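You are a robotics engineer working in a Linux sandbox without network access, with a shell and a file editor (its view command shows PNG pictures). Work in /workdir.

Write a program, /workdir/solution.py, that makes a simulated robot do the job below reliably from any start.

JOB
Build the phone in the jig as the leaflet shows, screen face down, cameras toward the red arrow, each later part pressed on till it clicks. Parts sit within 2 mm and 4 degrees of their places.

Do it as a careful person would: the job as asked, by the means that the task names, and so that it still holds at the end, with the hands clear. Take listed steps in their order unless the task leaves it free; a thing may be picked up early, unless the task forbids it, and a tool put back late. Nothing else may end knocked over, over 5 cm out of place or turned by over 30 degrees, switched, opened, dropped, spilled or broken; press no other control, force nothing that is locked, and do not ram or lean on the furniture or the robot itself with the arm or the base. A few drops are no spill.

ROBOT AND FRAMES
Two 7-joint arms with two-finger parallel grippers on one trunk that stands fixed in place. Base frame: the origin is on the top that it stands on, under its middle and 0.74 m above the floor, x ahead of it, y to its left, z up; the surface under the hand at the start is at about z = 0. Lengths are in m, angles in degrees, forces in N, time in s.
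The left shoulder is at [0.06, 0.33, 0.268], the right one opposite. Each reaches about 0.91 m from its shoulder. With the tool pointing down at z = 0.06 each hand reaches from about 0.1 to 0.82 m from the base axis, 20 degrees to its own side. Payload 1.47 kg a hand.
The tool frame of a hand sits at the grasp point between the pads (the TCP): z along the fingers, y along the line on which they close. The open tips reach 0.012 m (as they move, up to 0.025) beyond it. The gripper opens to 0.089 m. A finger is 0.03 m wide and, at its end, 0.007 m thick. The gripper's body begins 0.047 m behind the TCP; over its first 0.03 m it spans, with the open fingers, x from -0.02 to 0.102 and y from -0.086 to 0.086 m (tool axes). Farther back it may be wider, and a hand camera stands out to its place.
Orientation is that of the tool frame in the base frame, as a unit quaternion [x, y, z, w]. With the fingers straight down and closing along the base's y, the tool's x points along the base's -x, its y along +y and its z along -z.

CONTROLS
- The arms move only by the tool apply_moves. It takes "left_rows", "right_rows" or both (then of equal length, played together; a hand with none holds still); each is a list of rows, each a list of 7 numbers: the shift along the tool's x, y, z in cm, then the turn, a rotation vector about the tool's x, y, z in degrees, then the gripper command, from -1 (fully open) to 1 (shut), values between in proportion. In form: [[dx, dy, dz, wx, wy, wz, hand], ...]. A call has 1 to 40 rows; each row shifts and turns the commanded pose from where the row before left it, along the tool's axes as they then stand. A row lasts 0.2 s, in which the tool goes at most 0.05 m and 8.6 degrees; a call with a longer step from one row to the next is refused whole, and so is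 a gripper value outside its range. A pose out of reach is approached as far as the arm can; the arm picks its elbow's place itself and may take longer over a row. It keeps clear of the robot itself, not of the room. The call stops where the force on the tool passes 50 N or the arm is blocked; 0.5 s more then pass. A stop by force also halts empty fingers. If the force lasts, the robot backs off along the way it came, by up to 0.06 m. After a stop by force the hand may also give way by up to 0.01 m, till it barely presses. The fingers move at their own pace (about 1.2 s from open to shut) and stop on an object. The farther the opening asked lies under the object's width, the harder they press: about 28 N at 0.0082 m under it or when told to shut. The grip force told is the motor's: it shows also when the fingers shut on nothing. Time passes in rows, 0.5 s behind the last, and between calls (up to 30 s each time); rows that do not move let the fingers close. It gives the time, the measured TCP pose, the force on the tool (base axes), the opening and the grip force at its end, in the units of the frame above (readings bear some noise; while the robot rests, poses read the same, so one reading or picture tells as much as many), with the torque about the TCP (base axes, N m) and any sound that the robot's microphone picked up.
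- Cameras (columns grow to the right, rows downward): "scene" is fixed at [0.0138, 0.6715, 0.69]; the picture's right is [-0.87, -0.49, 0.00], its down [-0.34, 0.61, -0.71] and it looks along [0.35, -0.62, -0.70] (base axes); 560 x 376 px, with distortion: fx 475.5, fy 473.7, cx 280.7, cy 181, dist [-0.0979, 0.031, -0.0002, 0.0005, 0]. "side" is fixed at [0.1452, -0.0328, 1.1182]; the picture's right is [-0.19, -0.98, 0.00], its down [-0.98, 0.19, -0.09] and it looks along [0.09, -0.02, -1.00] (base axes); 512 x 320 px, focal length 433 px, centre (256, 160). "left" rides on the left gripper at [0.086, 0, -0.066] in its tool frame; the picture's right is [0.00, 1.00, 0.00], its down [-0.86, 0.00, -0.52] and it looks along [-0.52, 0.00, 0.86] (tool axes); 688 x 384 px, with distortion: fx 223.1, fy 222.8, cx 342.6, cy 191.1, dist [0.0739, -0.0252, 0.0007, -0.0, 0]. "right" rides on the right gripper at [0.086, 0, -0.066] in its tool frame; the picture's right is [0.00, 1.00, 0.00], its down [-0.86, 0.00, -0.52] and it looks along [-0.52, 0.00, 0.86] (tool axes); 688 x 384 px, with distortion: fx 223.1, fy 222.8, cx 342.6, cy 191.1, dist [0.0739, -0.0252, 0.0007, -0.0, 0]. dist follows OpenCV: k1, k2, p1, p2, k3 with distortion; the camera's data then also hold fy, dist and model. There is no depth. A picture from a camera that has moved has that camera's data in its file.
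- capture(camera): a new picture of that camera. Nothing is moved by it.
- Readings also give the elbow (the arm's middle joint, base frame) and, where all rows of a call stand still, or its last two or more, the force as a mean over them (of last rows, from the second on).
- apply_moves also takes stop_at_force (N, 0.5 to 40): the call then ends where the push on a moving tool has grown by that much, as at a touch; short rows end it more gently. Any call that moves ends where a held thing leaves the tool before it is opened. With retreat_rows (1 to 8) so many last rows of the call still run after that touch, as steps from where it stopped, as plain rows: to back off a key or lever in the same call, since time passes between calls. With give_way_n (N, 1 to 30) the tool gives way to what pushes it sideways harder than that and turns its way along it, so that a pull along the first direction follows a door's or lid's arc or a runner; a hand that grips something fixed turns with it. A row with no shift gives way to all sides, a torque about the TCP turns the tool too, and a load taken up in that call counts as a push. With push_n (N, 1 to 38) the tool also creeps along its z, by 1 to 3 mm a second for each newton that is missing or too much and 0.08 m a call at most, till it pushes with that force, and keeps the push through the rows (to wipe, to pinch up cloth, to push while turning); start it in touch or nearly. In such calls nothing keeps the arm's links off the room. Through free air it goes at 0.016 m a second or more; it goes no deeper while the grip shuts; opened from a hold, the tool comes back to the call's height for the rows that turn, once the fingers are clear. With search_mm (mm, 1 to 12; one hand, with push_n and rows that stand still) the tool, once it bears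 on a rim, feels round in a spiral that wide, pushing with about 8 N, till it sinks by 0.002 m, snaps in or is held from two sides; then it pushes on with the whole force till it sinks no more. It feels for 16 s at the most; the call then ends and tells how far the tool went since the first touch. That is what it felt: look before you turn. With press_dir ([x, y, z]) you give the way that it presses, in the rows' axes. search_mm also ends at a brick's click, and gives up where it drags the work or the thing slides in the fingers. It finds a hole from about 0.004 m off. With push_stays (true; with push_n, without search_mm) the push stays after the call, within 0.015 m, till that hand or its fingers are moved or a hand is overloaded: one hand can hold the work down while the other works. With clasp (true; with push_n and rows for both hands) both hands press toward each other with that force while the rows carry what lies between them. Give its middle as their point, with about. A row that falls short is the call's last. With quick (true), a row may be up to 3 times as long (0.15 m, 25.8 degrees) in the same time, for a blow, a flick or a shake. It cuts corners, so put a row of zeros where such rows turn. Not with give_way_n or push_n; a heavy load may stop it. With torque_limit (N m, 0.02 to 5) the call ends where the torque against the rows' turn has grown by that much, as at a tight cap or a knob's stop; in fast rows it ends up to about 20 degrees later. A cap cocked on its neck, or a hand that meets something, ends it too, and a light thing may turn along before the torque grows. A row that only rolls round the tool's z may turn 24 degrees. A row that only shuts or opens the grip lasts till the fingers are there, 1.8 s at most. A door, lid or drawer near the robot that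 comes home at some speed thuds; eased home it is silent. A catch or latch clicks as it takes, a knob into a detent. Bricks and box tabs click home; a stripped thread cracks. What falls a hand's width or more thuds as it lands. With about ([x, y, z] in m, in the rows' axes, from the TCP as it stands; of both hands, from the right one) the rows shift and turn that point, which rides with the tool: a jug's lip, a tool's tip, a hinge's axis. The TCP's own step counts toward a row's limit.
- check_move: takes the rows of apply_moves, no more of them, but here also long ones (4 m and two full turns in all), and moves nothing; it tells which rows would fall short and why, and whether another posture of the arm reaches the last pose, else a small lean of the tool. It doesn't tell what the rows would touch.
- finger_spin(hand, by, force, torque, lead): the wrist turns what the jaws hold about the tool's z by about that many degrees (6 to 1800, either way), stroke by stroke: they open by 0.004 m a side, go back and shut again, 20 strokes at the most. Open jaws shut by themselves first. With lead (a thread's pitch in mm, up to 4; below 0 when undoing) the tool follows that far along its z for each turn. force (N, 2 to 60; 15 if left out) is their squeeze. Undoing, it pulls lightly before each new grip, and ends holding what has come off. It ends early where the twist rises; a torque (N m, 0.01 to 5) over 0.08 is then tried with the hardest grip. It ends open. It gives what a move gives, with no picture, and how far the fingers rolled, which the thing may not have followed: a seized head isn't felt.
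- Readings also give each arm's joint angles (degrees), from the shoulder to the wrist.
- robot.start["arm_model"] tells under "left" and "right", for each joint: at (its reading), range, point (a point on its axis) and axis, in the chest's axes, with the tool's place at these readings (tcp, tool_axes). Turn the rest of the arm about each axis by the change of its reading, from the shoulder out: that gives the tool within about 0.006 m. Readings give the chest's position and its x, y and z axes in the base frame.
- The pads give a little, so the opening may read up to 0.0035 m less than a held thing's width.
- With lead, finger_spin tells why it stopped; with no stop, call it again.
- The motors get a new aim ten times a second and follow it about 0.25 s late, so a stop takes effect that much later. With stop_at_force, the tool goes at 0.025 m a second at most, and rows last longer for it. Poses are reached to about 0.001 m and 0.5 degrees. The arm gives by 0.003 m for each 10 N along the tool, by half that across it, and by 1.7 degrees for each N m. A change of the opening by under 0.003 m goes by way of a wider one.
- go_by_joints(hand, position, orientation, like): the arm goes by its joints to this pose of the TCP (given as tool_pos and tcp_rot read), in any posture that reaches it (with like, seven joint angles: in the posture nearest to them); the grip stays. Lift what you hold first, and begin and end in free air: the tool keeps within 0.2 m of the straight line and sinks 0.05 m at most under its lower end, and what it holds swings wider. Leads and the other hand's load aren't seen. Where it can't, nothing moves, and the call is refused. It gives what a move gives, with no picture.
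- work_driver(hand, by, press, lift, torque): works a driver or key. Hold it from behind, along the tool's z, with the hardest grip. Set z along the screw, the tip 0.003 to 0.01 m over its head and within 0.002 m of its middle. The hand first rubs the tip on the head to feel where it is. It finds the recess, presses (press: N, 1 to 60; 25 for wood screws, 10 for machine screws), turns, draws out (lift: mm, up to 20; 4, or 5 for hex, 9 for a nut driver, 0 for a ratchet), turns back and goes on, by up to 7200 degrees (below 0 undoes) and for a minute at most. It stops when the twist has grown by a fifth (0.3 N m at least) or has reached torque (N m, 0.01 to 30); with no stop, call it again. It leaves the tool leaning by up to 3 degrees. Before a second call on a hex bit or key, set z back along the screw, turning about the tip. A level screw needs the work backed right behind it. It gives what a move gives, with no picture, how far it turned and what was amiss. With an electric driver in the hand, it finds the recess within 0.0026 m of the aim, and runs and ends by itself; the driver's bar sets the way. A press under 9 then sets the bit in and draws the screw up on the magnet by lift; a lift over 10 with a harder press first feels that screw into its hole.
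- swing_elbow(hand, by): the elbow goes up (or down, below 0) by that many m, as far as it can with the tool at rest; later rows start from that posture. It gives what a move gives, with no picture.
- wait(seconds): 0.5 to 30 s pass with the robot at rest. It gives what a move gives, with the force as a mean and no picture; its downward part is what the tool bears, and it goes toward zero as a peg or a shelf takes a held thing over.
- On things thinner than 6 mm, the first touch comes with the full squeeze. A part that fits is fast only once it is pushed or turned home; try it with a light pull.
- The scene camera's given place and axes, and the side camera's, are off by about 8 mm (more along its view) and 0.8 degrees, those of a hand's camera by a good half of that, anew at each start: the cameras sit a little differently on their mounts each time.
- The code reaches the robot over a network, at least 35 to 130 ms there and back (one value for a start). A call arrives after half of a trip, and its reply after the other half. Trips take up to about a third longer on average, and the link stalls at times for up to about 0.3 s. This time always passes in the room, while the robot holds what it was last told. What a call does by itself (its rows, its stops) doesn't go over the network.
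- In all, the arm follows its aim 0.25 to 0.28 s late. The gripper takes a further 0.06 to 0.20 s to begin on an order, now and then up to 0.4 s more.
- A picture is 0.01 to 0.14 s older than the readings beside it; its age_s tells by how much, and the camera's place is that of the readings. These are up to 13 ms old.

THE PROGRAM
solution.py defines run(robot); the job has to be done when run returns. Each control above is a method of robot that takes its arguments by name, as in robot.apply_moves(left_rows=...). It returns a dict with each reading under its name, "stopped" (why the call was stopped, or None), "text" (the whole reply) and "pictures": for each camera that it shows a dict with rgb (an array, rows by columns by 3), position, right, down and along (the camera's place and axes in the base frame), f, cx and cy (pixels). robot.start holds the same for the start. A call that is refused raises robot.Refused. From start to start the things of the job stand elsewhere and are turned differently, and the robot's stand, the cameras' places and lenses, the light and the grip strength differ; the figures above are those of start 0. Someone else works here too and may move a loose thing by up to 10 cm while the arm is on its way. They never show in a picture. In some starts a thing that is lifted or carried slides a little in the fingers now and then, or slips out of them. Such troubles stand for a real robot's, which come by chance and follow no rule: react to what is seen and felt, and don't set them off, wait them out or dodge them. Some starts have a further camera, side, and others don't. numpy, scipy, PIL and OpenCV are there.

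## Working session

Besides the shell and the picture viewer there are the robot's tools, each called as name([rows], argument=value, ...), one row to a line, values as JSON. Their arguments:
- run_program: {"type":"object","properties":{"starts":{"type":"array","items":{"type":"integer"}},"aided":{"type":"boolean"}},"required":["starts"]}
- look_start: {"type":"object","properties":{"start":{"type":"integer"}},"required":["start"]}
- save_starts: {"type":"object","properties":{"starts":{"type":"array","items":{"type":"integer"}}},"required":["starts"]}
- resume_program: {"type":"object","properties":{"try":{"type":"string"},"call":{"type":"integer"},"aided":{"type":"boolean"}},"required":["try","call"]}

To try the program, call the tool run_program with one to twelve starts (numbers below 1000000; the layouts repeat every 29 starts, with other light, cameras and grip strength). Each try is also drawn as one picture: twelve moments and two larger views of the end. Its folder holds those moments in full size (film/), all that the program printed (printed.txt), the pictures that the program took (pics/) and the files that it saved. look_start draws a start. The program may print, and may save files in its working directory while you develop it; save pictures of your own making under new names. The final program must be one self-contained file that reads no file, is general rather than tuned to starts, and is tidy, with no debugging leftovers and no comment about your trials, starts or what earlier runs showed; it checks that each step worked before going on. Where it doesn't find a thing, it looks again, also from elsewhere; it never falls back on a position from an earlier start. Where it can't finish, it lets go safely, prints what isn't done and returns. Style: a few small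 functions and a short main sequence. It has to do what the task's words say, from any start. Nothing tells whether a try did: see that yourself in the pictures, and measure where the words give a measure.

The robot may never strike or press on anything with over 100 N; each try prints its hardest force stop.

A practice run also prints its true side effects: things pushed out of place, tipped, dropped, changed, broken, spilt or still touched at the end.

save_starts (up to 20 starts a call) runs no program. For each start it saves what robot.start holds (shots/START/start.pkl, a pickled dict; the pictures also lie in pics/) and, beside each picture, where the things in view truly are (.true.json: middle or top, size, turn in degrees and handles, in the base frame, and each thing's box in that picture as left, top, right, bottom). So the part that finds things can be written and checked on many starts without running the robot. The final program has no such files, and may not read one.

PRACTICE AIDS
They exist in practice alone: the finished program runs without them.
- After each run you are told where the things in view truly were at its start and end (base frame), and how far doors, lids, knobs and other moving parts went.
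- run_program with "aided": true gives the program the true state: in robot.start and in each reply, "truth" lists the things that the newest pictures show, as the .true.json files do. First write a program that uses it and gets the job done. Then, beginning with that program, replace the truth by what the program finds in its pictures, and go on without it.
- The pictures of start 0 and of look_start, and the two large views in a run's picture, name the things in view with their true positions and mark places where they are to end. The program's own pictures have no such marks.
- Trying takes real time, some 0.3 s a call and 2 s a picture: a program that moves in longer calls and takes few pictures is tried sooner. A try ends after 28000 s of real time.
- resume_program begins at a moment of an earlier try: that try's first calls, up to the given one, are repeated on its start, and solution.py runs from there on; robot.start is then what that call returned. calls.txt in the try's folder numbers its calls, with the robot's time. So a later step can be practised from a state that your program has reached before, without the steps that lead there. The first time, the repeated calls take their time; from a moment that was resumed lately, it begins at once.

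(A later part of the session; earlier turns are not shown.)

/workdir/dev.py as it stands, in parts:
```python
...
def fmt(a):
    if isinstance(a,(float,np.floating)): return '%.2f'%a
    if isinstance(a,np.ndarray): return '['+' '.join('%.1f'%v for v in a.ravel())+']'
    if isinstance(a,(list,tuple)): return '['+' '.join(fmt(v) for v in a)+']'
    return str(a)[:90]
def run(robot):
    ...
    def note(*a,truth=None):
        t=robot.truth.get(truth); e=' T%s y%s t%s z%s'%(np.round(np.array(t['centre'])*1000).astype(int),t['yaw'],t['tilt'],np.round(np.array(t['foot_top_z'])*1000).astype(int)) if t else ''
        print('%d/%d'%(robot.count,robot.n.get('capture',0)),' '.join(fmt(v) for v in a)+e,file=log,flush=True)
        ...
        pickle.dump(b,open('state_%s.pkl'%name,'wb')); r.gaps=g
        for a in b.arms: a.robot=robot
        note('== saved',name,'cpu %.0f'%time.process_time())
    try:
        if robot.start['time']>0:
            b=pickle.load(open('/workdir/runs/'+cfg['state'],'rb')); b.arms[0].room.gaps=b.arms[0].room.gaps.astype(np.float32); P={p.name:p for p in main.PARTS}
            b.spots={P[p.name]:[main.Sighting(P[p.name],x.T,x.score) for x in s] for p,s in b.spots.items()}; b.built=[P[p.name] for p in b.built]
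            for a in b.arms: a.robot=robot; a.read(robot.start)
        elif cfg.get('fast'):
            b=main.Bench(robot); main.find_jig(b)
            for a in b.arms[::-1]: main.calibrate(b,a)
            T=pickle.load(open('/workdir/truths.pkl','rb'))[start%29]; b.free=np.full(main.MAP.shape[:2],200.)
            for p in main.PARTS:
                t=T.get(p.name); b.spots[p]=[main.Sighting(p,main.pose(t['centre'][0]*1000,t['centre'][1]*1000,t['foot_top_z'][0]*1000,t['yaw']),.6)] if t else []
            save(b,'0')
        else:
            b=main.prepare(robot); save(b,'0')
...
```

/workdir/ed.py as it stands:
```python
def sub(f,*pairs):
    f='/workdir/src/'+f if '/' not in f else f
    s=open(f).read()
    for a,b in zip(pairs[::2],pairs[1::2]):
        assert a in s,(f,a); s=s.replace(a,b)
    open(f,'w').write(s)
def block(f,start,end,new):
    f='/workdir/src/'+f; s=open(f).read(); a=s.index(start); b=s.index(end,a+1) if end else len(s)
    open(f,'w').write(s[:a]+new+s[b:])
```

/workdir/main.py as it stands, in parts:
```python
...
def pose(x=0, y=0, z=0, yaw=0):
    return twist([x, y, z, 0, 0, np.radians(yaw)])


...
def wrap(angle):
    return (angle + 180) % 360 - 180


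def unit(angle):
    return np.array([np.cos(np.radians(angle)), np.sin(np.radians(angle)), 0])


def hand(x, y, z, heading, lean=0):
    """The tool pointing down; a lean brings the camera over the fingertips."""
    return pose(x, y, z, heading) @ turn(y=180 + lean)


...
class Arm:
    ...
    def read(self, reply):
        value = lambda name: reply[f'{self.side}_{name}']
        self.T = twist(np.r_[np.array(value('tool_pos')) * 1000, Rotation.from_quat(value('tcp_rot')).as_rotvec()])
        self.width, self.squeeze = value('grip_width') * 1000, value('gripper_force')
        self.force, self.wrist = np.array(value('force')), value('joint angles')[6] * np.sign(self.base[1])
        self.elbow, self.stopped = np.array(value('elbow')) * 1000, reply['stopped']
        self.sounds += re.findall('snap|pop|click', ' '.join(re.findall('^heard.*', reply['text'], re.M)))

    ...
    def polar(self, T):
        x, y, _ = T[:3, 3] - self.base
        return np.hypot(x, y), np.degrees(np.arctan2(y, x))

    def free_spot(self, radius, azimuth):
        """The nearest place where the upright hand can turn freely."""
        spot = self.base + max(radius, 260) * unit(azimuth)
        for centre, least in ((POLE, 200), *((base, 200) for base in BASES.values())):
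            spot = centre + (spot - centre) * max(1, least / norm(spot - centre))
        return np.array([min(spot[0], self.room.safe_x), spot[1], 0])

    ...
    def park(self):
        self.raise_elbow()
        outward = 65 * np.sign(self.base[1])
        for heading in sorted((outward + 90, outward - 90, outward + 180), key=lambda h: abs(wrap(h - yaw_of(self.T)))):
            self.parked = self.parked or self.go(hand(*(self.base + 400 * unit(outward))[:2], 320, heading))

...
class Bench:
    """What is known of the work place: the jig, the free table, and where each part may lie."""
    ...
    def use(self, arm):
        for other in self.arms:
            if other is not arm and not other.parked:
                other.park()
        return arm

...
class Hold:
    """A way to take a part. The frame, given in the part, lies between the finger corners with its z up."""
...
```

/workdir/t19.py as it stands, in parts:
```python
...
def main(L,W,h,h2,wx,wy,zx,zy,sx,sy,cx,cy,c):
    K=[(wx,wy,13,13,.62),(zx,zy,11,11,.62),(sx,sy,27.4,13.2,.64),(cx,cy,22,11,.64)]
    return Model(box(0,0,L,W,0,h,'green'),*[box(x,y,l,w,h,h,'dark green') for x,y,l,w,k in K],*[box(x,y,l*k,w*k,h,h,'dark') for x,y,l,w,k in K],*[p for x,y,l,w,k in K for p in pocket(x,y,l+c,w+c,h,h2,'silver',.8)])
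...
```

```bash
cd /workdir && python - <<'E'
from ed import sub
sub('/workdir/dev.py',"        elif cfg.get('fast'):","        elif cfg.get('bare'): b=main.Bench(robot)\n        elif cfg.get('fast'):")
E
cat > x3.py <<'E'
import pickle
side,az={0:(0,-55),1:(0,0),2:(0,50),3:(0,95),4:(1,0),5:(1,55),6:(2,0),7:(2,1)}[start]
res={}
def probe(arm,first,path,opening):
    arm.opening=opening
    rows,_=arm.rows(first,2000,100); n=len(rows)
    rows,_=arm.rows(first+path,2000,100)
    t=robot.check_move(**{arm.side+'_rows':rows[:40]})['text']
    m=re.search(r'fall short: row ([\d, ]+) \(row \d+: ([^;]*);',t)
    if not m: return len(path),'ok'
    return int(m[1].split(',')[0])-1-n,m[2]
if side<2:
    arm=bench.arms[side]; bench.use(arm); sg=np.sign(arm.base[1])
    for rel in (-150,-120,-90,-70,-50,-30,-15,15,30,50,70,90,120,150,180):
        T=hand(*arm.free_spot(280,az)[:2],200,az+rel)
        like=[-az*sg,0,0,120,0,70,wrap(rel+180)*sg]
        r=robot.go_by_joints(hand=arm.side,position=(T[:3,3]/1000).tolist(),orientation=Rotation.from_matrix(T[:3,:3]).as_quat().tolist(),like=like)
        arm.read(r); arm.aim=T
        out=[]
        for lean in (5,18,30,45,60):
            for opening in (17,58):
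                P_=lambda r,z:pose(*(arm.base+r*unit(az))[:2],z,az+rel)@Hold(pose(),opening-7,lean).tool
                rs=np.arange(215,50,-5)
                k,why=probe(arm,[P_(260,120),P_(220,2)],[P_(r,2) for r in rs],opening)
                out.append('%s%s'%(220-5*k if k>=0 else '-',{'the arm would meet the robot\'s body':'','ok':''}.get(why,'('+why[:9].replace('joint ','j').replace('the arm ','')+')')))
        note('rel',rel,'t',r['time'],np.round(r[arm.side+'_joint angles']),arm.T[:3,3]-T[:3,3],' '.join(out))
else:
    near,far=bench.arms if az==0 else bench.arms[::-1]; sg=np.sign(near.base[1])
    near.park(); note('parked',np.array(robot.last[near.side+'_joint angles']))
    for a in (-60,-30,0):
        for rel in (-60,-30,0,30,60,90):
            a_=a*sg; c=near.base+150*unit(a_); faz=far.polar(pose(*c))[1]
            heading=faz+180+rel*sg
            T=hand(*(far.base+450*unit(faz-25*sg))[:2],200,heading)
            r=robot.go_by_joints(hand=far.side,position=(T[:3,3]/1000).tolist(),orientation=Rotation.from_matrix(T[:3,:3]).as_quat().tolist(),like=[-faz*-sg,20,0,120,0,70,wrap(rel*sg)*-sg])
            far.read(r); far.aim=T; out=[]
            for lean in (5,18,30,45,60):
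                for opening in (17,58):
                    P_=lambda r,z:pose(*(near.base+r*unit(a_))[:2],z,heading)@Hold(pose(),opening-7,lean).tool
                    k,why=probe(far,[P_(230,120),P_(220,2)],[P_(r,2) for r in np.arange(215,50,-5)],opening)
                    out.append('%s%s'%(220-5*k if k>=0 else '-',{'the arm would meet the other arm':'','ok':''}.get(why,'('+why[:11].replace('joint ','j').replace('the arm ','')+')')))
            note('az',a,'rel',rel,np.round(r[far.side+'_joint angles']),' '.join(out))
E
sed -i 's/return str(a)\[:90\]/return str(a)[:140]/' dev.py; echo '{"bare":true,"exp":"x3.py"}' > cfg.json
```

```text
(no output)
```

run_program(starts=[0,1,3,4,6])

```text
start 0: the program ran to its end; ended at 46 s after 168 calls; force stops 0; side effects: none; picture: runs/025_start0/film.png
truly, at the start (base frame, m): touch screen middle [0.237, -0.226, 0.014], turned -87.0 degrees; phone chassis middle [0.327, -0.222, 0.015], turned -87.0 degrees; headphone socket middle [0.233, 0.307, 0.016], turned -93.0 degrees; earpiece middle [0.229, -0.119, 0.002], turned 47.0 degrees; selfie camera middle [0.26, 0.175, 0.008], turned 123.0 degrees; port board middle [0.282, 0.188, 0.015], turned -93.0 degrees; loudspeaker middle [0.163, 0.158, 0.002], turned -59.0 degrees; vibration motor middle [0.387, -0.089, 0.002], turned -126.0 degrees; mainboard middle [0.242, -0.343, 0.015], turned -87.0 degrees; wide camera middle [0.19, 0.314, 0.002], turned 151.0 degrees; zoom camera middle [0.468, 0.3, 0.002], turned -47.0 degrees; chip shield middle [0.338, 0.185, 0.015], turned -93.0 degrees; card reader middle [0.4, 0.297, 0.015], turned -93.0 degrees; pouch battery middle [0.332, -0.339, 0.016], turned -87.0 degrees; board cover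 middle [0.296, -0.467, 0.004], turned -166.0 degrees; speaker cover middle [0.329, 0.018, 0.006], turned -79.0 degrees
truly, at the end (base frame, m): touch screen middle [0.237, -0.226, 0.014], turned -87.0 degrees; phone chassis middle [0.327, -0.222, 0.015], turned -87.0 degrees; headphone socket middle [0.233, 0.307, 0.016], turned -93.0 degrees; earpiece middle [0.229, -0.119, 0.002], turned 47.0 degrees; selfie camera middle [0.26, 0.175, 0.008], turned 123.0 degrees; port board middle [0.282, 0.188, 0.015], turned -93.0 degrees; loudspeaker middle [0.163, 0.158, 0.002], turned -59.0 degrees; vibration motor middle [0.387, -0.089, 0.002], turned -126.0 degrees; mainboard middle [0.242, -0.343, 0.015], turned -87.0 degrees; wide camera middle [0.19, 0.314, 0.002], turned 151.0 degrees; zoom camera middle [0.468, 0.3, 0.002], turned -47.0 degrees; chip shield middle [0.338, 0.185, 0.015], turned -93.0 degrees; card reader middle [0.4, 0.297, 0.015], turned -93.0 degrees; pouch battery middle [0.332, -0.339, 0.016], turned -87.0 degrees; board cover middle [0.296, -0.467, 0.004], turned -166.0 degrees; speaker cover middle [0.329, 0.018, 0.006], turned -79.0 degrees
{'swing_elbow': (1, 1), 'check_move': (151, 148), 'apply_moves': (1, 3), 'go_by_joints': (15, 22)} cpu 9 robot time 45.4

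start 1: the program ran to its end; ended at 60 s after 169 calls; force stops 0; side effects: none; picture: runs/025_start1/film.png
truly, at the start (base frame, m): touch screen middle [0.22, -0.165, 0.014], turned -115.0 degrees; phone chassis middle [0.301, -0.203, 0.015], turned -115.0 degrees; headphone socket middle [0.296, 0.341, 0.016], turned -96.0 degrees; earpiece middle [0.435, 0.037, 0.002], turned 160.0 degrees; selfie camera middle [0.44, 0.113, 0.002], turned -88.0 degrees; port board middle [0.339, 0.219, 0.015], turned -96.0 degrees; loudspeaker middle [0.249, 0.339, 0.002], turned 58.0 degrees; mainboard middle [0.17, -0.271, 0.015], turned -115.0 degrees; wide camera middle [0.377, 0.002, 0.007], turned 135.0 degrees; zoom camera middle [0.187, 0.122, 0.002], turned 104.0 degrees; chip shield middle [0.394, 0.213, 0.015], turned -96.0 degrees; card reader middle [0.463, 0.323, 0.015], turned -96.0 degrees; pouch battery middle [0.252, -0.309, 0.016], turned -115.0 degrees; board cover middle [0.591, -0.25, 0.004], turned -147.0 degrees; speaker cover middle [0.261, -0.023, 0.006], turned -23.0 degrees; back shell middle [0.331, -0.375, 0.01], turned -120.0 degrees
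truly, at the end (base frame, m): touch screen middle [0.22, -0.165, 0.014], turned -115.0 degrees; phone chassis middle [0.301, -0.203, 0.015], turned -115.0 degrees; headphone socket middle [0.296, 0.341, 0.016], turned -96.0 degrees; earpiece middle [0.435, 0.037, 0.002], turned 160.0 degrees; selfie camera middle [0.44, 0.113, 0.002], turned -88.0 degrees; port board middle [0.339, 0.219, 0.015], turned -96.0 degrees; loudspeaker middle [0.249, 0.339, 0.002], turned 58.0 degrees; mainboard middle [0.17, -0.271, 0.015], turned -115.0 degrees; wide camera middle [0.377, 0.002, 0.007], turned 135.0 degrees; zoom camera middle [0.187, 0.122, 0.002], turned 104.0 degrees; chip shield middle [0.394, 0.213, 0.015], turned -96.0 degrees; card reader middle [0.463, 0.323, 0.015], turned -96.0 degrees; pouch battery middle [0.252, -0.309, 0.016], turned -115.0 degrees; board cover middle [0.591, -0.25, 0.004], turned -147.0 degrees; speaker cover middle [0.261, -0.023, 0.006], turned -23.0 degrees; back shell middle [0.331, -0.375, 0.01], turned -120.0 degrees
{'swing_elbow': (1, 2), 'check_move': (151, 144), 'apply_moves': (2, 8), 'go_by_joints': (15, 21)} cpu 9 robot time 58.6

start 3: the program ran to its end; ended at 67 s after 169 calls; force stops 0; side effects: none; picture: runs/025_start3/film.png
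truly, at the start (base frame, m): touch screen middle [0.204, -0.249, 0.014], turned -70.0 degrees; phone chassis middle [0.289, -0.218, 0.015], turned -70.0 degrees; headphone socket middle [0.258, 0.275, 0.016], turned -77.0 degrees; earpiece middle [0.325, 0.176, 0.012], turned -38.0 degrees; selfie camera middle [0.35, 0.19, 0.008], turned -96.0 degrees; port board middle [0.34, 0.176, 0.015], turned -77.0 degrees; loudspeaker middle [0.364, 0.394, 0.002], turned 154.0 degrees; vibration motor middle [0.472, 0.278, 0.008], turned 72.0 degrees; mainboard middle [0.244, -0.359, 0.015], turned -70.0 degrees; wide camera middle [0.216, 0.052, 0.002], turned -116.0 degrees; zoom camera middle [0.562, 0.352, 0.002], turned 60.0 degrees; chip shield middle [0.394, 0.189, 0.015], turned -77.0 degrees; card reader middle [0.422, 0.314, 0.015], turned -77.0 degrees; pouch battery middle [0.329, -0.328, 0.016], turned -70.0 degrees; board cover middle [0.374, -0.199, 0.01], turned 19.0 degrees; speaker cover middle [0.251, 0.18, 0.006], turned 51.0 degrees
truly, at the end (base frame, m): touch screen middle [0.204, -0.249, 0.014], turned -70.0 degrees; phone chassis middle [0.289, -0.218, 0.015], turned -70.0 degrees; headphone socket middle [0.258, 0.275, 0.016], turned -77.0 degrees; earpiece middle [0.325, 0.176, 0.012], turned -38.0 degrees; selfie camera middle [0.35, 0.19, 0.008], turned -96.0 degrees; port board middle [0.34, 0.176, 0.015], turned -77.0 degrees; loudspeaker middle [0.364, 0.394, 0.002], turned 154.0 degrees; vibration motor middle [0.472, 0.278, 0.008], turned 72.0 degrees; mainboard middle [0.244, -0.359, 0.015], turned -70.0 degrees; wide camera middle [0.216, 0.052, 0.002], turned -116.0 degrees; zoom camera middle [0.562, 0.352, 0.002], turned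 60.0 degrees; chip shield middle [0.394, 0.189, 0.015], turned -77.0 degrees; card reader middle [0.422, 0.314, 0.015], turned -77.0 degrees; pouch battery middle [0.329, -0.328, 0.016], turned -70.0 degrees; board cover middle [0.374, -0.199, 0.01], turned 19.0 degrees; speaker cover middle [0.251, 0.18, 0.006], turned 51.0 degrees
{'swing_elbow': (1, 2), 'check_move': (151, 148), 'apply_moves': (2, 10), 'go_by_joints': (15, 24)} cpu 9 robot time 65.2

start 4: the program ran to its end; ended at 53 s after 168 calls; force stops 0; side effects: none; picture: runs/025_start4/film.png
truly, at the start (base frame, m): touch screen middle [0.206, -0.256, 0.014], turned -90.0 degrees; phone chassis middle [0.296, -0.255, 0.015], turned -90.0 degrees; headphone socket middle [0.294, 0.204, 0.016], turned -88.0 degrees; earpiece middle [0.332, 0.091, 0.008], turned -142.0 degrees; selfie camera middle [0.175, -0.064, 0.002], turned 11.0 degrees; port board middle [0.354, 0.09, 0.015], turned -88.0 degrees; loudspeaker middle [0.371, 0.279, 0.002], turned 161.0 degrees; mainboard middle [0.207, -0.373, 0.015], turned -90.0 degrees; wide camera middle [0.155, 0.248, 0.002], turned 169.0 degrees; zoom camera middle [0.195, 0.026, 0.002], turned -150.0 degrees; chip shield middle [0.41, 0.092, 0.015], turned -88.0 degrees; card reader middle [0.462, 0.21, 0.015], turned -88.0 degrees; pouch battery middle [0.297, -0.372, 0.016], turned -90.0 degrees; board cover middle [0.304, -0.478, 0.004], turned -56.0 degrees; speaker cover middle [0.181, -0.131, 0.003], turned 23.0 degrees; back shell middle [0.473, -0.387, 0.009], turned -42.0 degrees
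truly, at the end (base frame, m): touch screen middle [0.206, -0.256, 0.014], turned -90.0 degrees; phone chassis middle [0.296, -0.255, 0.015], turned -90.0 degrees; headphone socket middle [0.294, 0.204, 0.016], turned -88.0 degrees; earpiece middle [0.332, 0.091, 0.008], turned -142.0 degrees; selfie camera middle [0.175, -0.064, 0.002], turned 11.0 degrees; port board middle [0.354, 0.09, 0.015], turned -88.0 degrees; loudspeaker middle [0.371, 0.279, 0.002], turned 161.0 degrees; vibration motor middle [0.105, 0.2, 0.002], turned -49.0 degrees; mainboard middle [0.207, -0.373, 0.015], turned -90.0 degrees; wide camera middle [0.155, 0.248, 0.002], turned 169.0 degrees; zoom camera middle [0.195, 0.026, 0.002], turned -150.0 degrees; chip shield middle [0.41, 0.092, 0.015], turned -88.0 degrees; card reader middle [0.462, 0.21, 0.015], turned -88.0 degrees; pouch battery middle [0.297, -0.372, 0.016], turned -90.0 degrees; board cover middle [0.304, -0.478, 0.004], turned -56.0 degrees; speaker cover middle [0.181, -0.131, 0.003], turned 23.0 degrees
{'check_move': (151, 149), 'apply_moves': (2, 9), 'go_by_joints': (15, 22)} cpu 9 robot time 51.6

start 6: the program ran to its end; ended at 69 s after 201 calls; force stops 0; side effects: none; picture: runs/025_start6/film.png
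truly, at the start (base frame, m): touch screen middle [0.178, -0.227, 0.014], turned -70.0 degrees; phone chassis middle [0.263, -0.196, 0.015], turned -70.0 degrees; headphone socket middle [0.287, 0.313, 0.016], turned -86.0 degrees; earpiece middle [0.314, 0.125, 0.004], turned 164.0 degrees; selfie camera middle [0.239, 0.118, 0.002], turned -124.0 degrees; port board middle [0.352, 0.202, 0.015], turned -86.0 degrees; loudspeaker middle [0.271, 0.037, 0.012], turned -66.0 degrees; vibration motor middle [0.319, 0.02, 0.016], turned -118.0 degrees; mainboard middle [0.218, -0.337, 0.015], turned -70.0 degrees; wide camera middle [0.44, 0.125, 0.002], turned 19.0 degrees; zoom camera middle [0.152, 0.006, 0.002], turned -19.0 degrees; chip shield middle [0.408, 0.206, 0.015], turned -86.0 degrees; card reader middle [0.455, 0.326, 0.015], turned -86.0 degrees; pouch battery middle [0.302, -0.306, 0.016], turned -70.0 degrees; board cover middle [0.439, -0.29, 0.007], turned -96.0 degrees; speaker cover middle [0.199, 0.167, 0.003], turned 116.0 degrees
truly, at the end (base frame, m): touch screen middle [0.178, -0.227, 0.014], turned -70.0 degrees; phone chassis middle [0.263, -0.196, 0.015], turned -70.0 degrees; headphone socket middle [0.287, 0.313, 0.016], turned -86.0 degrees; earpiece middle [0.314, 0.125, 0.004], turned 164.0 degrees; selfie camera middle [0.239, 0.118, 0.002], turned -124.0 degrees; port board middle [0.352, 0.202, 0.015], turned -86.0 degrees; loudspeaker middle [0.271, 0.037, 0.012], turned -66.0 degrees; vibration motor middle [0.319, 0.02, 0.016], turned -118.0 degrees; mainboard middle [0.218, -0.337, 0.015], turned -70.0 degrees; wide camera middle [0.44, 0.125, 0.002], turned 19.0 degrees; zoom camera middle [0.152, 0.006, 0.002],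 turned -19.0 degrees; chip shield middle [0.408, 0.206, 0.015], turned -86.0 degrees; card reader middle [0.455, 0.326, 0.015], turned -86.0 degrees; pouch battery middle [0.302, -0.306, 0.016], turned -70.0 degrees; board cover middle [0.439, -0.29, 0.007], turned -96.0 degrees; speaker cover middle [0.199, 0.167, 0.003], turned 116.0 degrees
{'check_move': (181, 251), 'apply_moves': (2, 9), 'go_by_joints': (18, 26)} cpu 10 robot time 67.7
```

```bash
cd /workdir; for s in 0 1 3 4 6; do echo == $s; cut -d' ' -f2- runs/025_start$s/log.txt | sed 's/\.0\b//g' | cut -c1-200; done
```

```text
== 0
rel -150 t 9.80 [53 -38 2 154 1 63 29] [-0.5 -0.1 -0.1] 185 185 - - -(j4 a) -(j4 a) -(j4 a) -(j4 a) -(j4 a) -(j4 a)
rel -120 t 12.10 [52 -38 3 154 2 63 58] [-0.2 -0.1 -0.2] 185 185 205 200 205 205 180 175 180 180
rel -90 t 14.30 [52 -38 3 154 2 63 88] [0.3 -0.1 -0.5] 180 180 160(j4 a) 160(j4 a) 150 150 135 145 - -
rel -70 t 16.40 [52 -38 3 154 2 63 108] [0.2 -0.1 -0.7] 170(j4 a) 170(j4 a) 145 145 130 130 125 125 195 195
rel -50 t 18.40 [52 -38 3 154 2 63 128] [-0.1 -0.5 0.1] 180 190 135(j4, ) 140(j4, ) 115 115 110 110 100 105
rel -30 t 20.50 [45 -38 9 154 6 63 145] [-0.3 -0.5 -0.2] 190(j4, ) 190(j4, ) 140 140 115 115 90 90 80 80
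rel -15 t 22.70 [28 -41 24 154 17 66 150] [-0.3 -0.2 0.3] 195(j4, ) 195(j4, ) 150 155 115 120 80 80 65 70
rel 15 t 30.40 [72 -38 -15 154 -10 64 -156] [0.1 -0 -0.4] 175 175 145 145 115 120 95 95 85 90
rel 30 t 32.30 [68 -38 -12 154 -8 64 -143] [0.2 -0 -0.5] 165(j4 a) 165(j4 a) 135 135 115 115 110 110 100 100
rel 50 t 34.40 [55 -37 -0 154 -0 63 -130] [0.3 -0.4 -0.4] 170 170(j4 a) 130 130 125 125 125 125 115 120
rel 70 t 36.50 [54 -37 0 154 0 63 -110] [0.2 -0.4 -0.5] 175 175 150 150 135 140 130 130 125 125
rel 90 t 38.60 [54 -37 1 154 1 63 -90] [0.2 -0.4 -0.6] 180 180 160(j4 a) 165 160 160 155 155 140 145
rel 120 t 40.90 [53 -37 2 154 1 63 -61] [0.1 -0 0] 185 185 200(j4 a) 200(j4 a) 195(j4 a) 195(j4 a) 180 180 190 190
rel 150 t 43.10 [55 -37 -0 154 -0 63 -30] [0.4 0.2 -0.1] 185 185 - - -(j2, ) -(j2, ) - - -(j2, ) -(j2, )
rel 180 t 45.40 [53 -37 2 154 1 63 -1] [0.2 -0 -0.4] 185(j4 a) 185(j4 a) -(j4 a) -(j4 a) -(j4 a) -(j4 a) -(j2, ) -(j2, ) -(j2, ) -(j2, )
== 1
rel -150 t 18.30 [-1 -48 0 160 0 68 30] [0 0.4 -0.4] 185 185 - - -(j4 a) -(j4 a) -(j4 a) -(j4 a) -(j4 a) -(j4 a)
rel -120 t 21.00 [-1 -48 1 160 1 68 60] [0.2 0 -0.4] 185 185 205 200 205 205 190 190 195 195
rel -90 t 23.50 [-1 -48 1 160 1 68 89] [0.2 0 -0.5] 180 180 170 170 165 165 160 160 140 140
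rel -70 t 25.90 [-2 -48 2 160 1 68 109] [0 -0.1 -0.1] 170(j4 a) 170(j4 a) 150 155 140 140 135 135 130 135
rel -50 t 28.30 [-2 -48 2 160 1 68 129] [0.1 -0.2 -0.2] 180 180 135(j4, ) 135(j4, ) 130 130 125 125 120 120
rel -30 t 30.70 [-11 -49 10 160 8 68 142] [0.2 -0.2 -0.1] 190(j4, ) 190(j4, ) 145 145 125 125 115(j7 a) 110(j7 a) 100 100
rel -15 t 33.00 [-23 -51 20 159 16 70 150] [0 0.4 0.3] 195(j4, ) 200 155 155 125 125 95 95 85 85
rel 15 t 41.00 [29 -53 -25 159 -20 72 -145] [0.3 -0.2 0] 185 185 155 155 125 125 95 95 85 85
rel 30 t 43.40 [11 -49 -10 160 -8 68 -142] [-0.2 -0.1 -0.4] 170 165(j4 a) 140 140 120 120 110 110(j7 a) 100 100
rel 50 t 45.80 [2 -48 -1 160 -1 68 -129] [0.1 -0.2 -0.4] 170 170(j4 a) 135 135 130 130 125 125 120 120
rel 70 t 48.30 [1 -48 -1 160 -1 68 -109] [0.1 -0.2 -0.5] 175 175 150 150 140 140 135 135 135 135
rel 90 t 50.80 [1 -48 -1 160 -1 68 -89] [0 -0.2 0.2] 180 180 165 170 165 165 150 150 140 140
rel 120 t 53.40 [1 -48 -0 160 -1 68 -59] [0 -0.3 0.2] 185 185 200(j4 a) 200(j4 a) 195(j4 a) 195(j4 a) 190 190 195 195
rel 150 t 56.00 [0 -48 0 160 0 68 -30] [0 -0.2 0] 185 185 - - -(j2, ) -(j2, ) -(j2, ) -(j2, ) -(j2, ) -(j2, )
rel 180 t 58.60 [-0 -48 0 160 0 68 0] [-0.1 -0.2 -0.1] 185(j4 a) 185(j4 a) -(j4 a) -(j4 a) -(j4 a) -(j4 a) -(j4 a) -(j4 a) -(j2, ) -(j2, )
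== 3
rel -150 t 19.10 [-93 -38 -2 154 -1 63 31] [-0.1 -0.2 -0.4] 185 185 - - -(j4 a) -(j4 a) -(j4 a) -(j4 a) -(j4 a) -(j4 a)
rel -120 t 22.10 [-94 -38 -1 154 -1 63 61] [-0.2 -0.1 -0.5] 185 185 205 205 205 205 170 170 180 180
rel -90 t 25.10 [-94 -38 -1 154 -0 63 90] [-0.2 -0 -0.6] 180 180 160(j4 a) 160(j4 a) 150 150 145 145 135 135
rel -70 t 27.80 [-98 -38 3 154 2 63 108] [0.4 0.1 0.6] 170(j4 a) 170(j4 a) 145 145 130 130 120 120 115 115
rel -50 t 30.70 [-94 -38 -1 154 -0 63 130] [0.4 0.2 0.4] 180 180 135(j4, ) 135(j4, ) 115 115 110 115 105 110
rel -30 t 33.60 [-99 -38 3 154 2 63 148] [0.2 0.1 0.3] 190(j4, ) 190(j4, ) 135(j4, ) 135(j4, ) 110 110 100 100 90 90
rel -15 t 36.20 [-102 -38 6 154 4 63 161] [0 0.2 -0.3] 200 200 145 145 115 115 85 85 75 80
rel 15 t 44.80 [-68 -41 -24 154 -17 66 -150] [-0.2 -0.2 -0.3] 175 175 150 150 115 120 90 90 80 85
rel 30 t 47.70 [-83 -38 -11 154 -7 64 -143] [-0.3 -0.3 -0.2] 170 165(j4 a) 140 140 115 115 100 110(j7 a) 95 95
rel 50 t 50.40 [-92 -38 -3 154 -2 63 -128] [0 -0 -0.1] 170 170 125 125 120 120 115 115 110 110
rel 70 t 53.30 [-92 -38 -2 154 -2 63 -108] [-0.1 -0 -0.3] 175 175 145 145 135 135 125 125 120 120
rel 90 t 56.20 [-94 -38 -1 154 -0 63 -89] [0.2 0.1 -0.3] 180 180 165 165 160 155 150 150 140 140
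rel 120 t 59.30 [-92 -38 -2 154 -2 63 -58] [0 0.1 -0.5] 185 185 200(j4 a) 200(j4 a) 210 210 170 170 180 180
rel 150 t 62.20 [-96 -37 1 154 1 63 -31] [0.3 0.1 -0.1] 185 185 - - -(j2, ) -(j2, ) - - -(j2, ) -(j2, )
rel 180 t 65.20 [-93 -37 -2 154 -1 63 1] [0 -0.1 -0.4] 185(j4 a) 185(j4 a) -(j4 a) -(j4 a) -(j4 a) -(j4 a) -(j2, ) -(j2, ) -(j2, ) -(j2, )
== 4
rel -150 t 16.80 [1 -48 -0 160 -0 68 -30] [0.3 -0.1 -0.3] 185 185 - - -(j2, ) -(j2, ) -(j2, ) -(j2, ) -(j2, ) -(j2, )
rel -120 t 19.10 [2 -48 -2 160 -1 68 -59] [0.3 -0.3 -0.5] 185 185 200(j4 a) 195(j4 a) 195(j4 a) 195(j4 a) 190 190 195 195
rel -90 t 21.20 [1 -48 -1 160 -1 68 -89] [0.3 -0.3 -0.6] 180 180 170 170 165 165 150 150 140 140
rel -70 t 23.30 [2 -48 -2 160 -2 68 -109] [0.4 -0.2 -0.6] 175 175 150 150 140 140 135 135 135 135
rel -50 t 25.30 [2 -48 -2 160 -2 68 -129] [0.4 -0.3 0.1] 170 170(j4 a) 135 135 130 130 125 125 120 120
rel -30 t 27.20 [11 -49 -10 160 -8 69 -142] [0.2 -0.3 -0.1] 170 170 140 140 120 120 110 110(j7 a) 100 100
rel -15 t 29.30 [29 -53 -25 159 -20 72 -145] [0.3 0.1 0.2] 185 185 155 155 125 125 95 95 85 85
rel 15 t 36.70 [-24 -51 21 159 17 71 149] [-0.2 -0.1 -0.3] 195(j4, ) 200 155 155 125 125 95 95 85 85
rel 30 t 38.80 [-11 -49 10 160 8 69 142] [-0.2 -0.3 -0.2] 190(j4, ) 190(j4, ) 145 145 125 125 110 115(j7 a) 100 100
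rel 50 t 40.70 [-2 -48 1 160 1 68 129] [0.3 -0.2 -0.6] 180 180 135(j4, ) 140(j4, ) 130 130 125 125 120 120
rel 70 t 42.80 [-1 -48 1 160 1 68 109] [0.1 -0.5 -0.4] 170(j4 a) 170(j4 a) 150 155 140 140 135 135 135 135
rel 90 t 45.00 [-1 -48 1 160 1 68 89] [0.2 -0.6 -0.5] 180 180 170 170 165 165 160 155 140 140
rel 120 t 47.20 [-0 -48 0 160 0 68 60] [0.3 -0.2 -0.6] 185 185 205 200(j4 a) 205 205 190 190 195 195
rel 150 t 49.40 [-0 -48 0 160 0 68 30] [0.3 -0.2 -0.3] 185 185 - - -(j4 a) -(j4 a) -(j4 a) -(j4 a) -(j4 a) -(j4 a)
rel 180 t 51.60 [1 -48 -1 160 -0 68 0] [0.5 0 -0.1] 185(j4 a) 185(j4 a) -(j4 a) -(j4 a) -(j4 a) -(j4 a) -(j4 a) -(j4 a) -(j2, ) -(j2, )
== 6
parked [-63.2 -15.6 -1.6 117.8 -0.3 77.6 90.1]
az -60 rel -60 [80 -2 -22 124 -1 58 36] 160(wou) 160(wou) 160(wou) 160(wou) 155(wou) 160(wou) 145(wou) 145(wou) -(wou) -(wou)
az -60 rel -30 [79 -2 -22 124 -1 58 6] 150(wou) 150(wou) 130(wou) 130(wou) 125(wou) 125(wou) 120(wou) 125(wou) 220(wou) 220(wou)
az -60 rel 0 [78 -2 -21 124 -1 58 -24] 140 140 130(wou) 130(wou) 110(wou) 110(wou) 95(wou) 95(wou) 85(wou) 90(wou)
az -60 rel 30 [78 -2 -20 124 -1 58 -54] 180(wou) 180(wou) 145(wou) 150(wou) 115(wou) 115(wou) 75(wou) 80(wou) 65(wou) 70(wou)
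az -60 rel 60 [77 -2 -20 124 -1 58 -84] 165(wou) 165(wou) 140(wou) 140(wou) 115(wou) 115(wou) 100(wou) 100(wou) 90(wou) 90(wou)
az -60 rel 90 [76 -2 -20 124 -1 58 -114] 150 150 130(wou) 130(wou) 125(wou) 125(wou) 125(wou) 125(wou) 115(wou) 120(wou)
az -30 rel -60 [66 -2 -14 124 -1 58 35] 185 185 205 205 170(wou) 170(wou) 185(wou) 185(wou) 200(wou) 195(wou)
az -30 rel -30 [66 -2 -13 124 -1 58 5] 180 180 170(wou) 170(wou) 170(wou) 170(wou) 165(wou) 165(wou) 155(wou) 155(wou)
az -30 rel 0 [65 -2 -13 124 -0 58 -25] 175 175 145(wou) 150(wou) 135(wou) 140(wou) 135(wou) 135(wou) 130(wou) 130(wou)
az -30 rel 30 [65 -2 -12 124 -0 58 -55] 170 170 125(wou) 125(wou) 120(wou) 120(wou) 115(wou) 115(wou) 105(wou) 105(wou)
az -30 rel 60 [65 -2 -12 124 -0 58 -85] - - 155(wou) 155(wou) 120(wou) 125(wou) 85(wou) 85(wou) 70(wou) 75(wou)
az -30 rel 90 [64 -2 -12 124 -0 58 -115] 175(wou) 175(wou) 150(wou) 150(wou) 120(wou) 120(wou) 100(wou) 100(wou) 90(wou) 90(wou)
az 0 rel -60 [58 -2 -5 124 -0 58 35] 185 185 - - - - - - - -
az 0 rel -30 [57 -2 -5 124 -0 58 5] 180 180 215 215 - - - - - -
az 0 rel 0 [57 -2 -5 124 -0 58 -25] 175 175 180 180 175(wou) 175(wou) 175(wou) 175(wou) 165(wou) 165(wou)
az 0 rel 30 [57 -2 -4 124 -0 58 -55] 170 170 155 155 140(wou) 140(wou) 140(wou) 140(wou) 135(wou) 135(wou)
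az 0 rel 60 [57 -2 -4 124 -0 58 -85] 170 170 135(wou) 135(wou) 125(wou) 125(wou) 120(wou) 120(wou) 115(wou) 115(wou)
az 0 rel 90 [56 -2 -4 124 -0 58 -115] - - 155(wou) 160(wou) -(is ) -(is ) -(is ) -(is ) -(is ) -(is )
```

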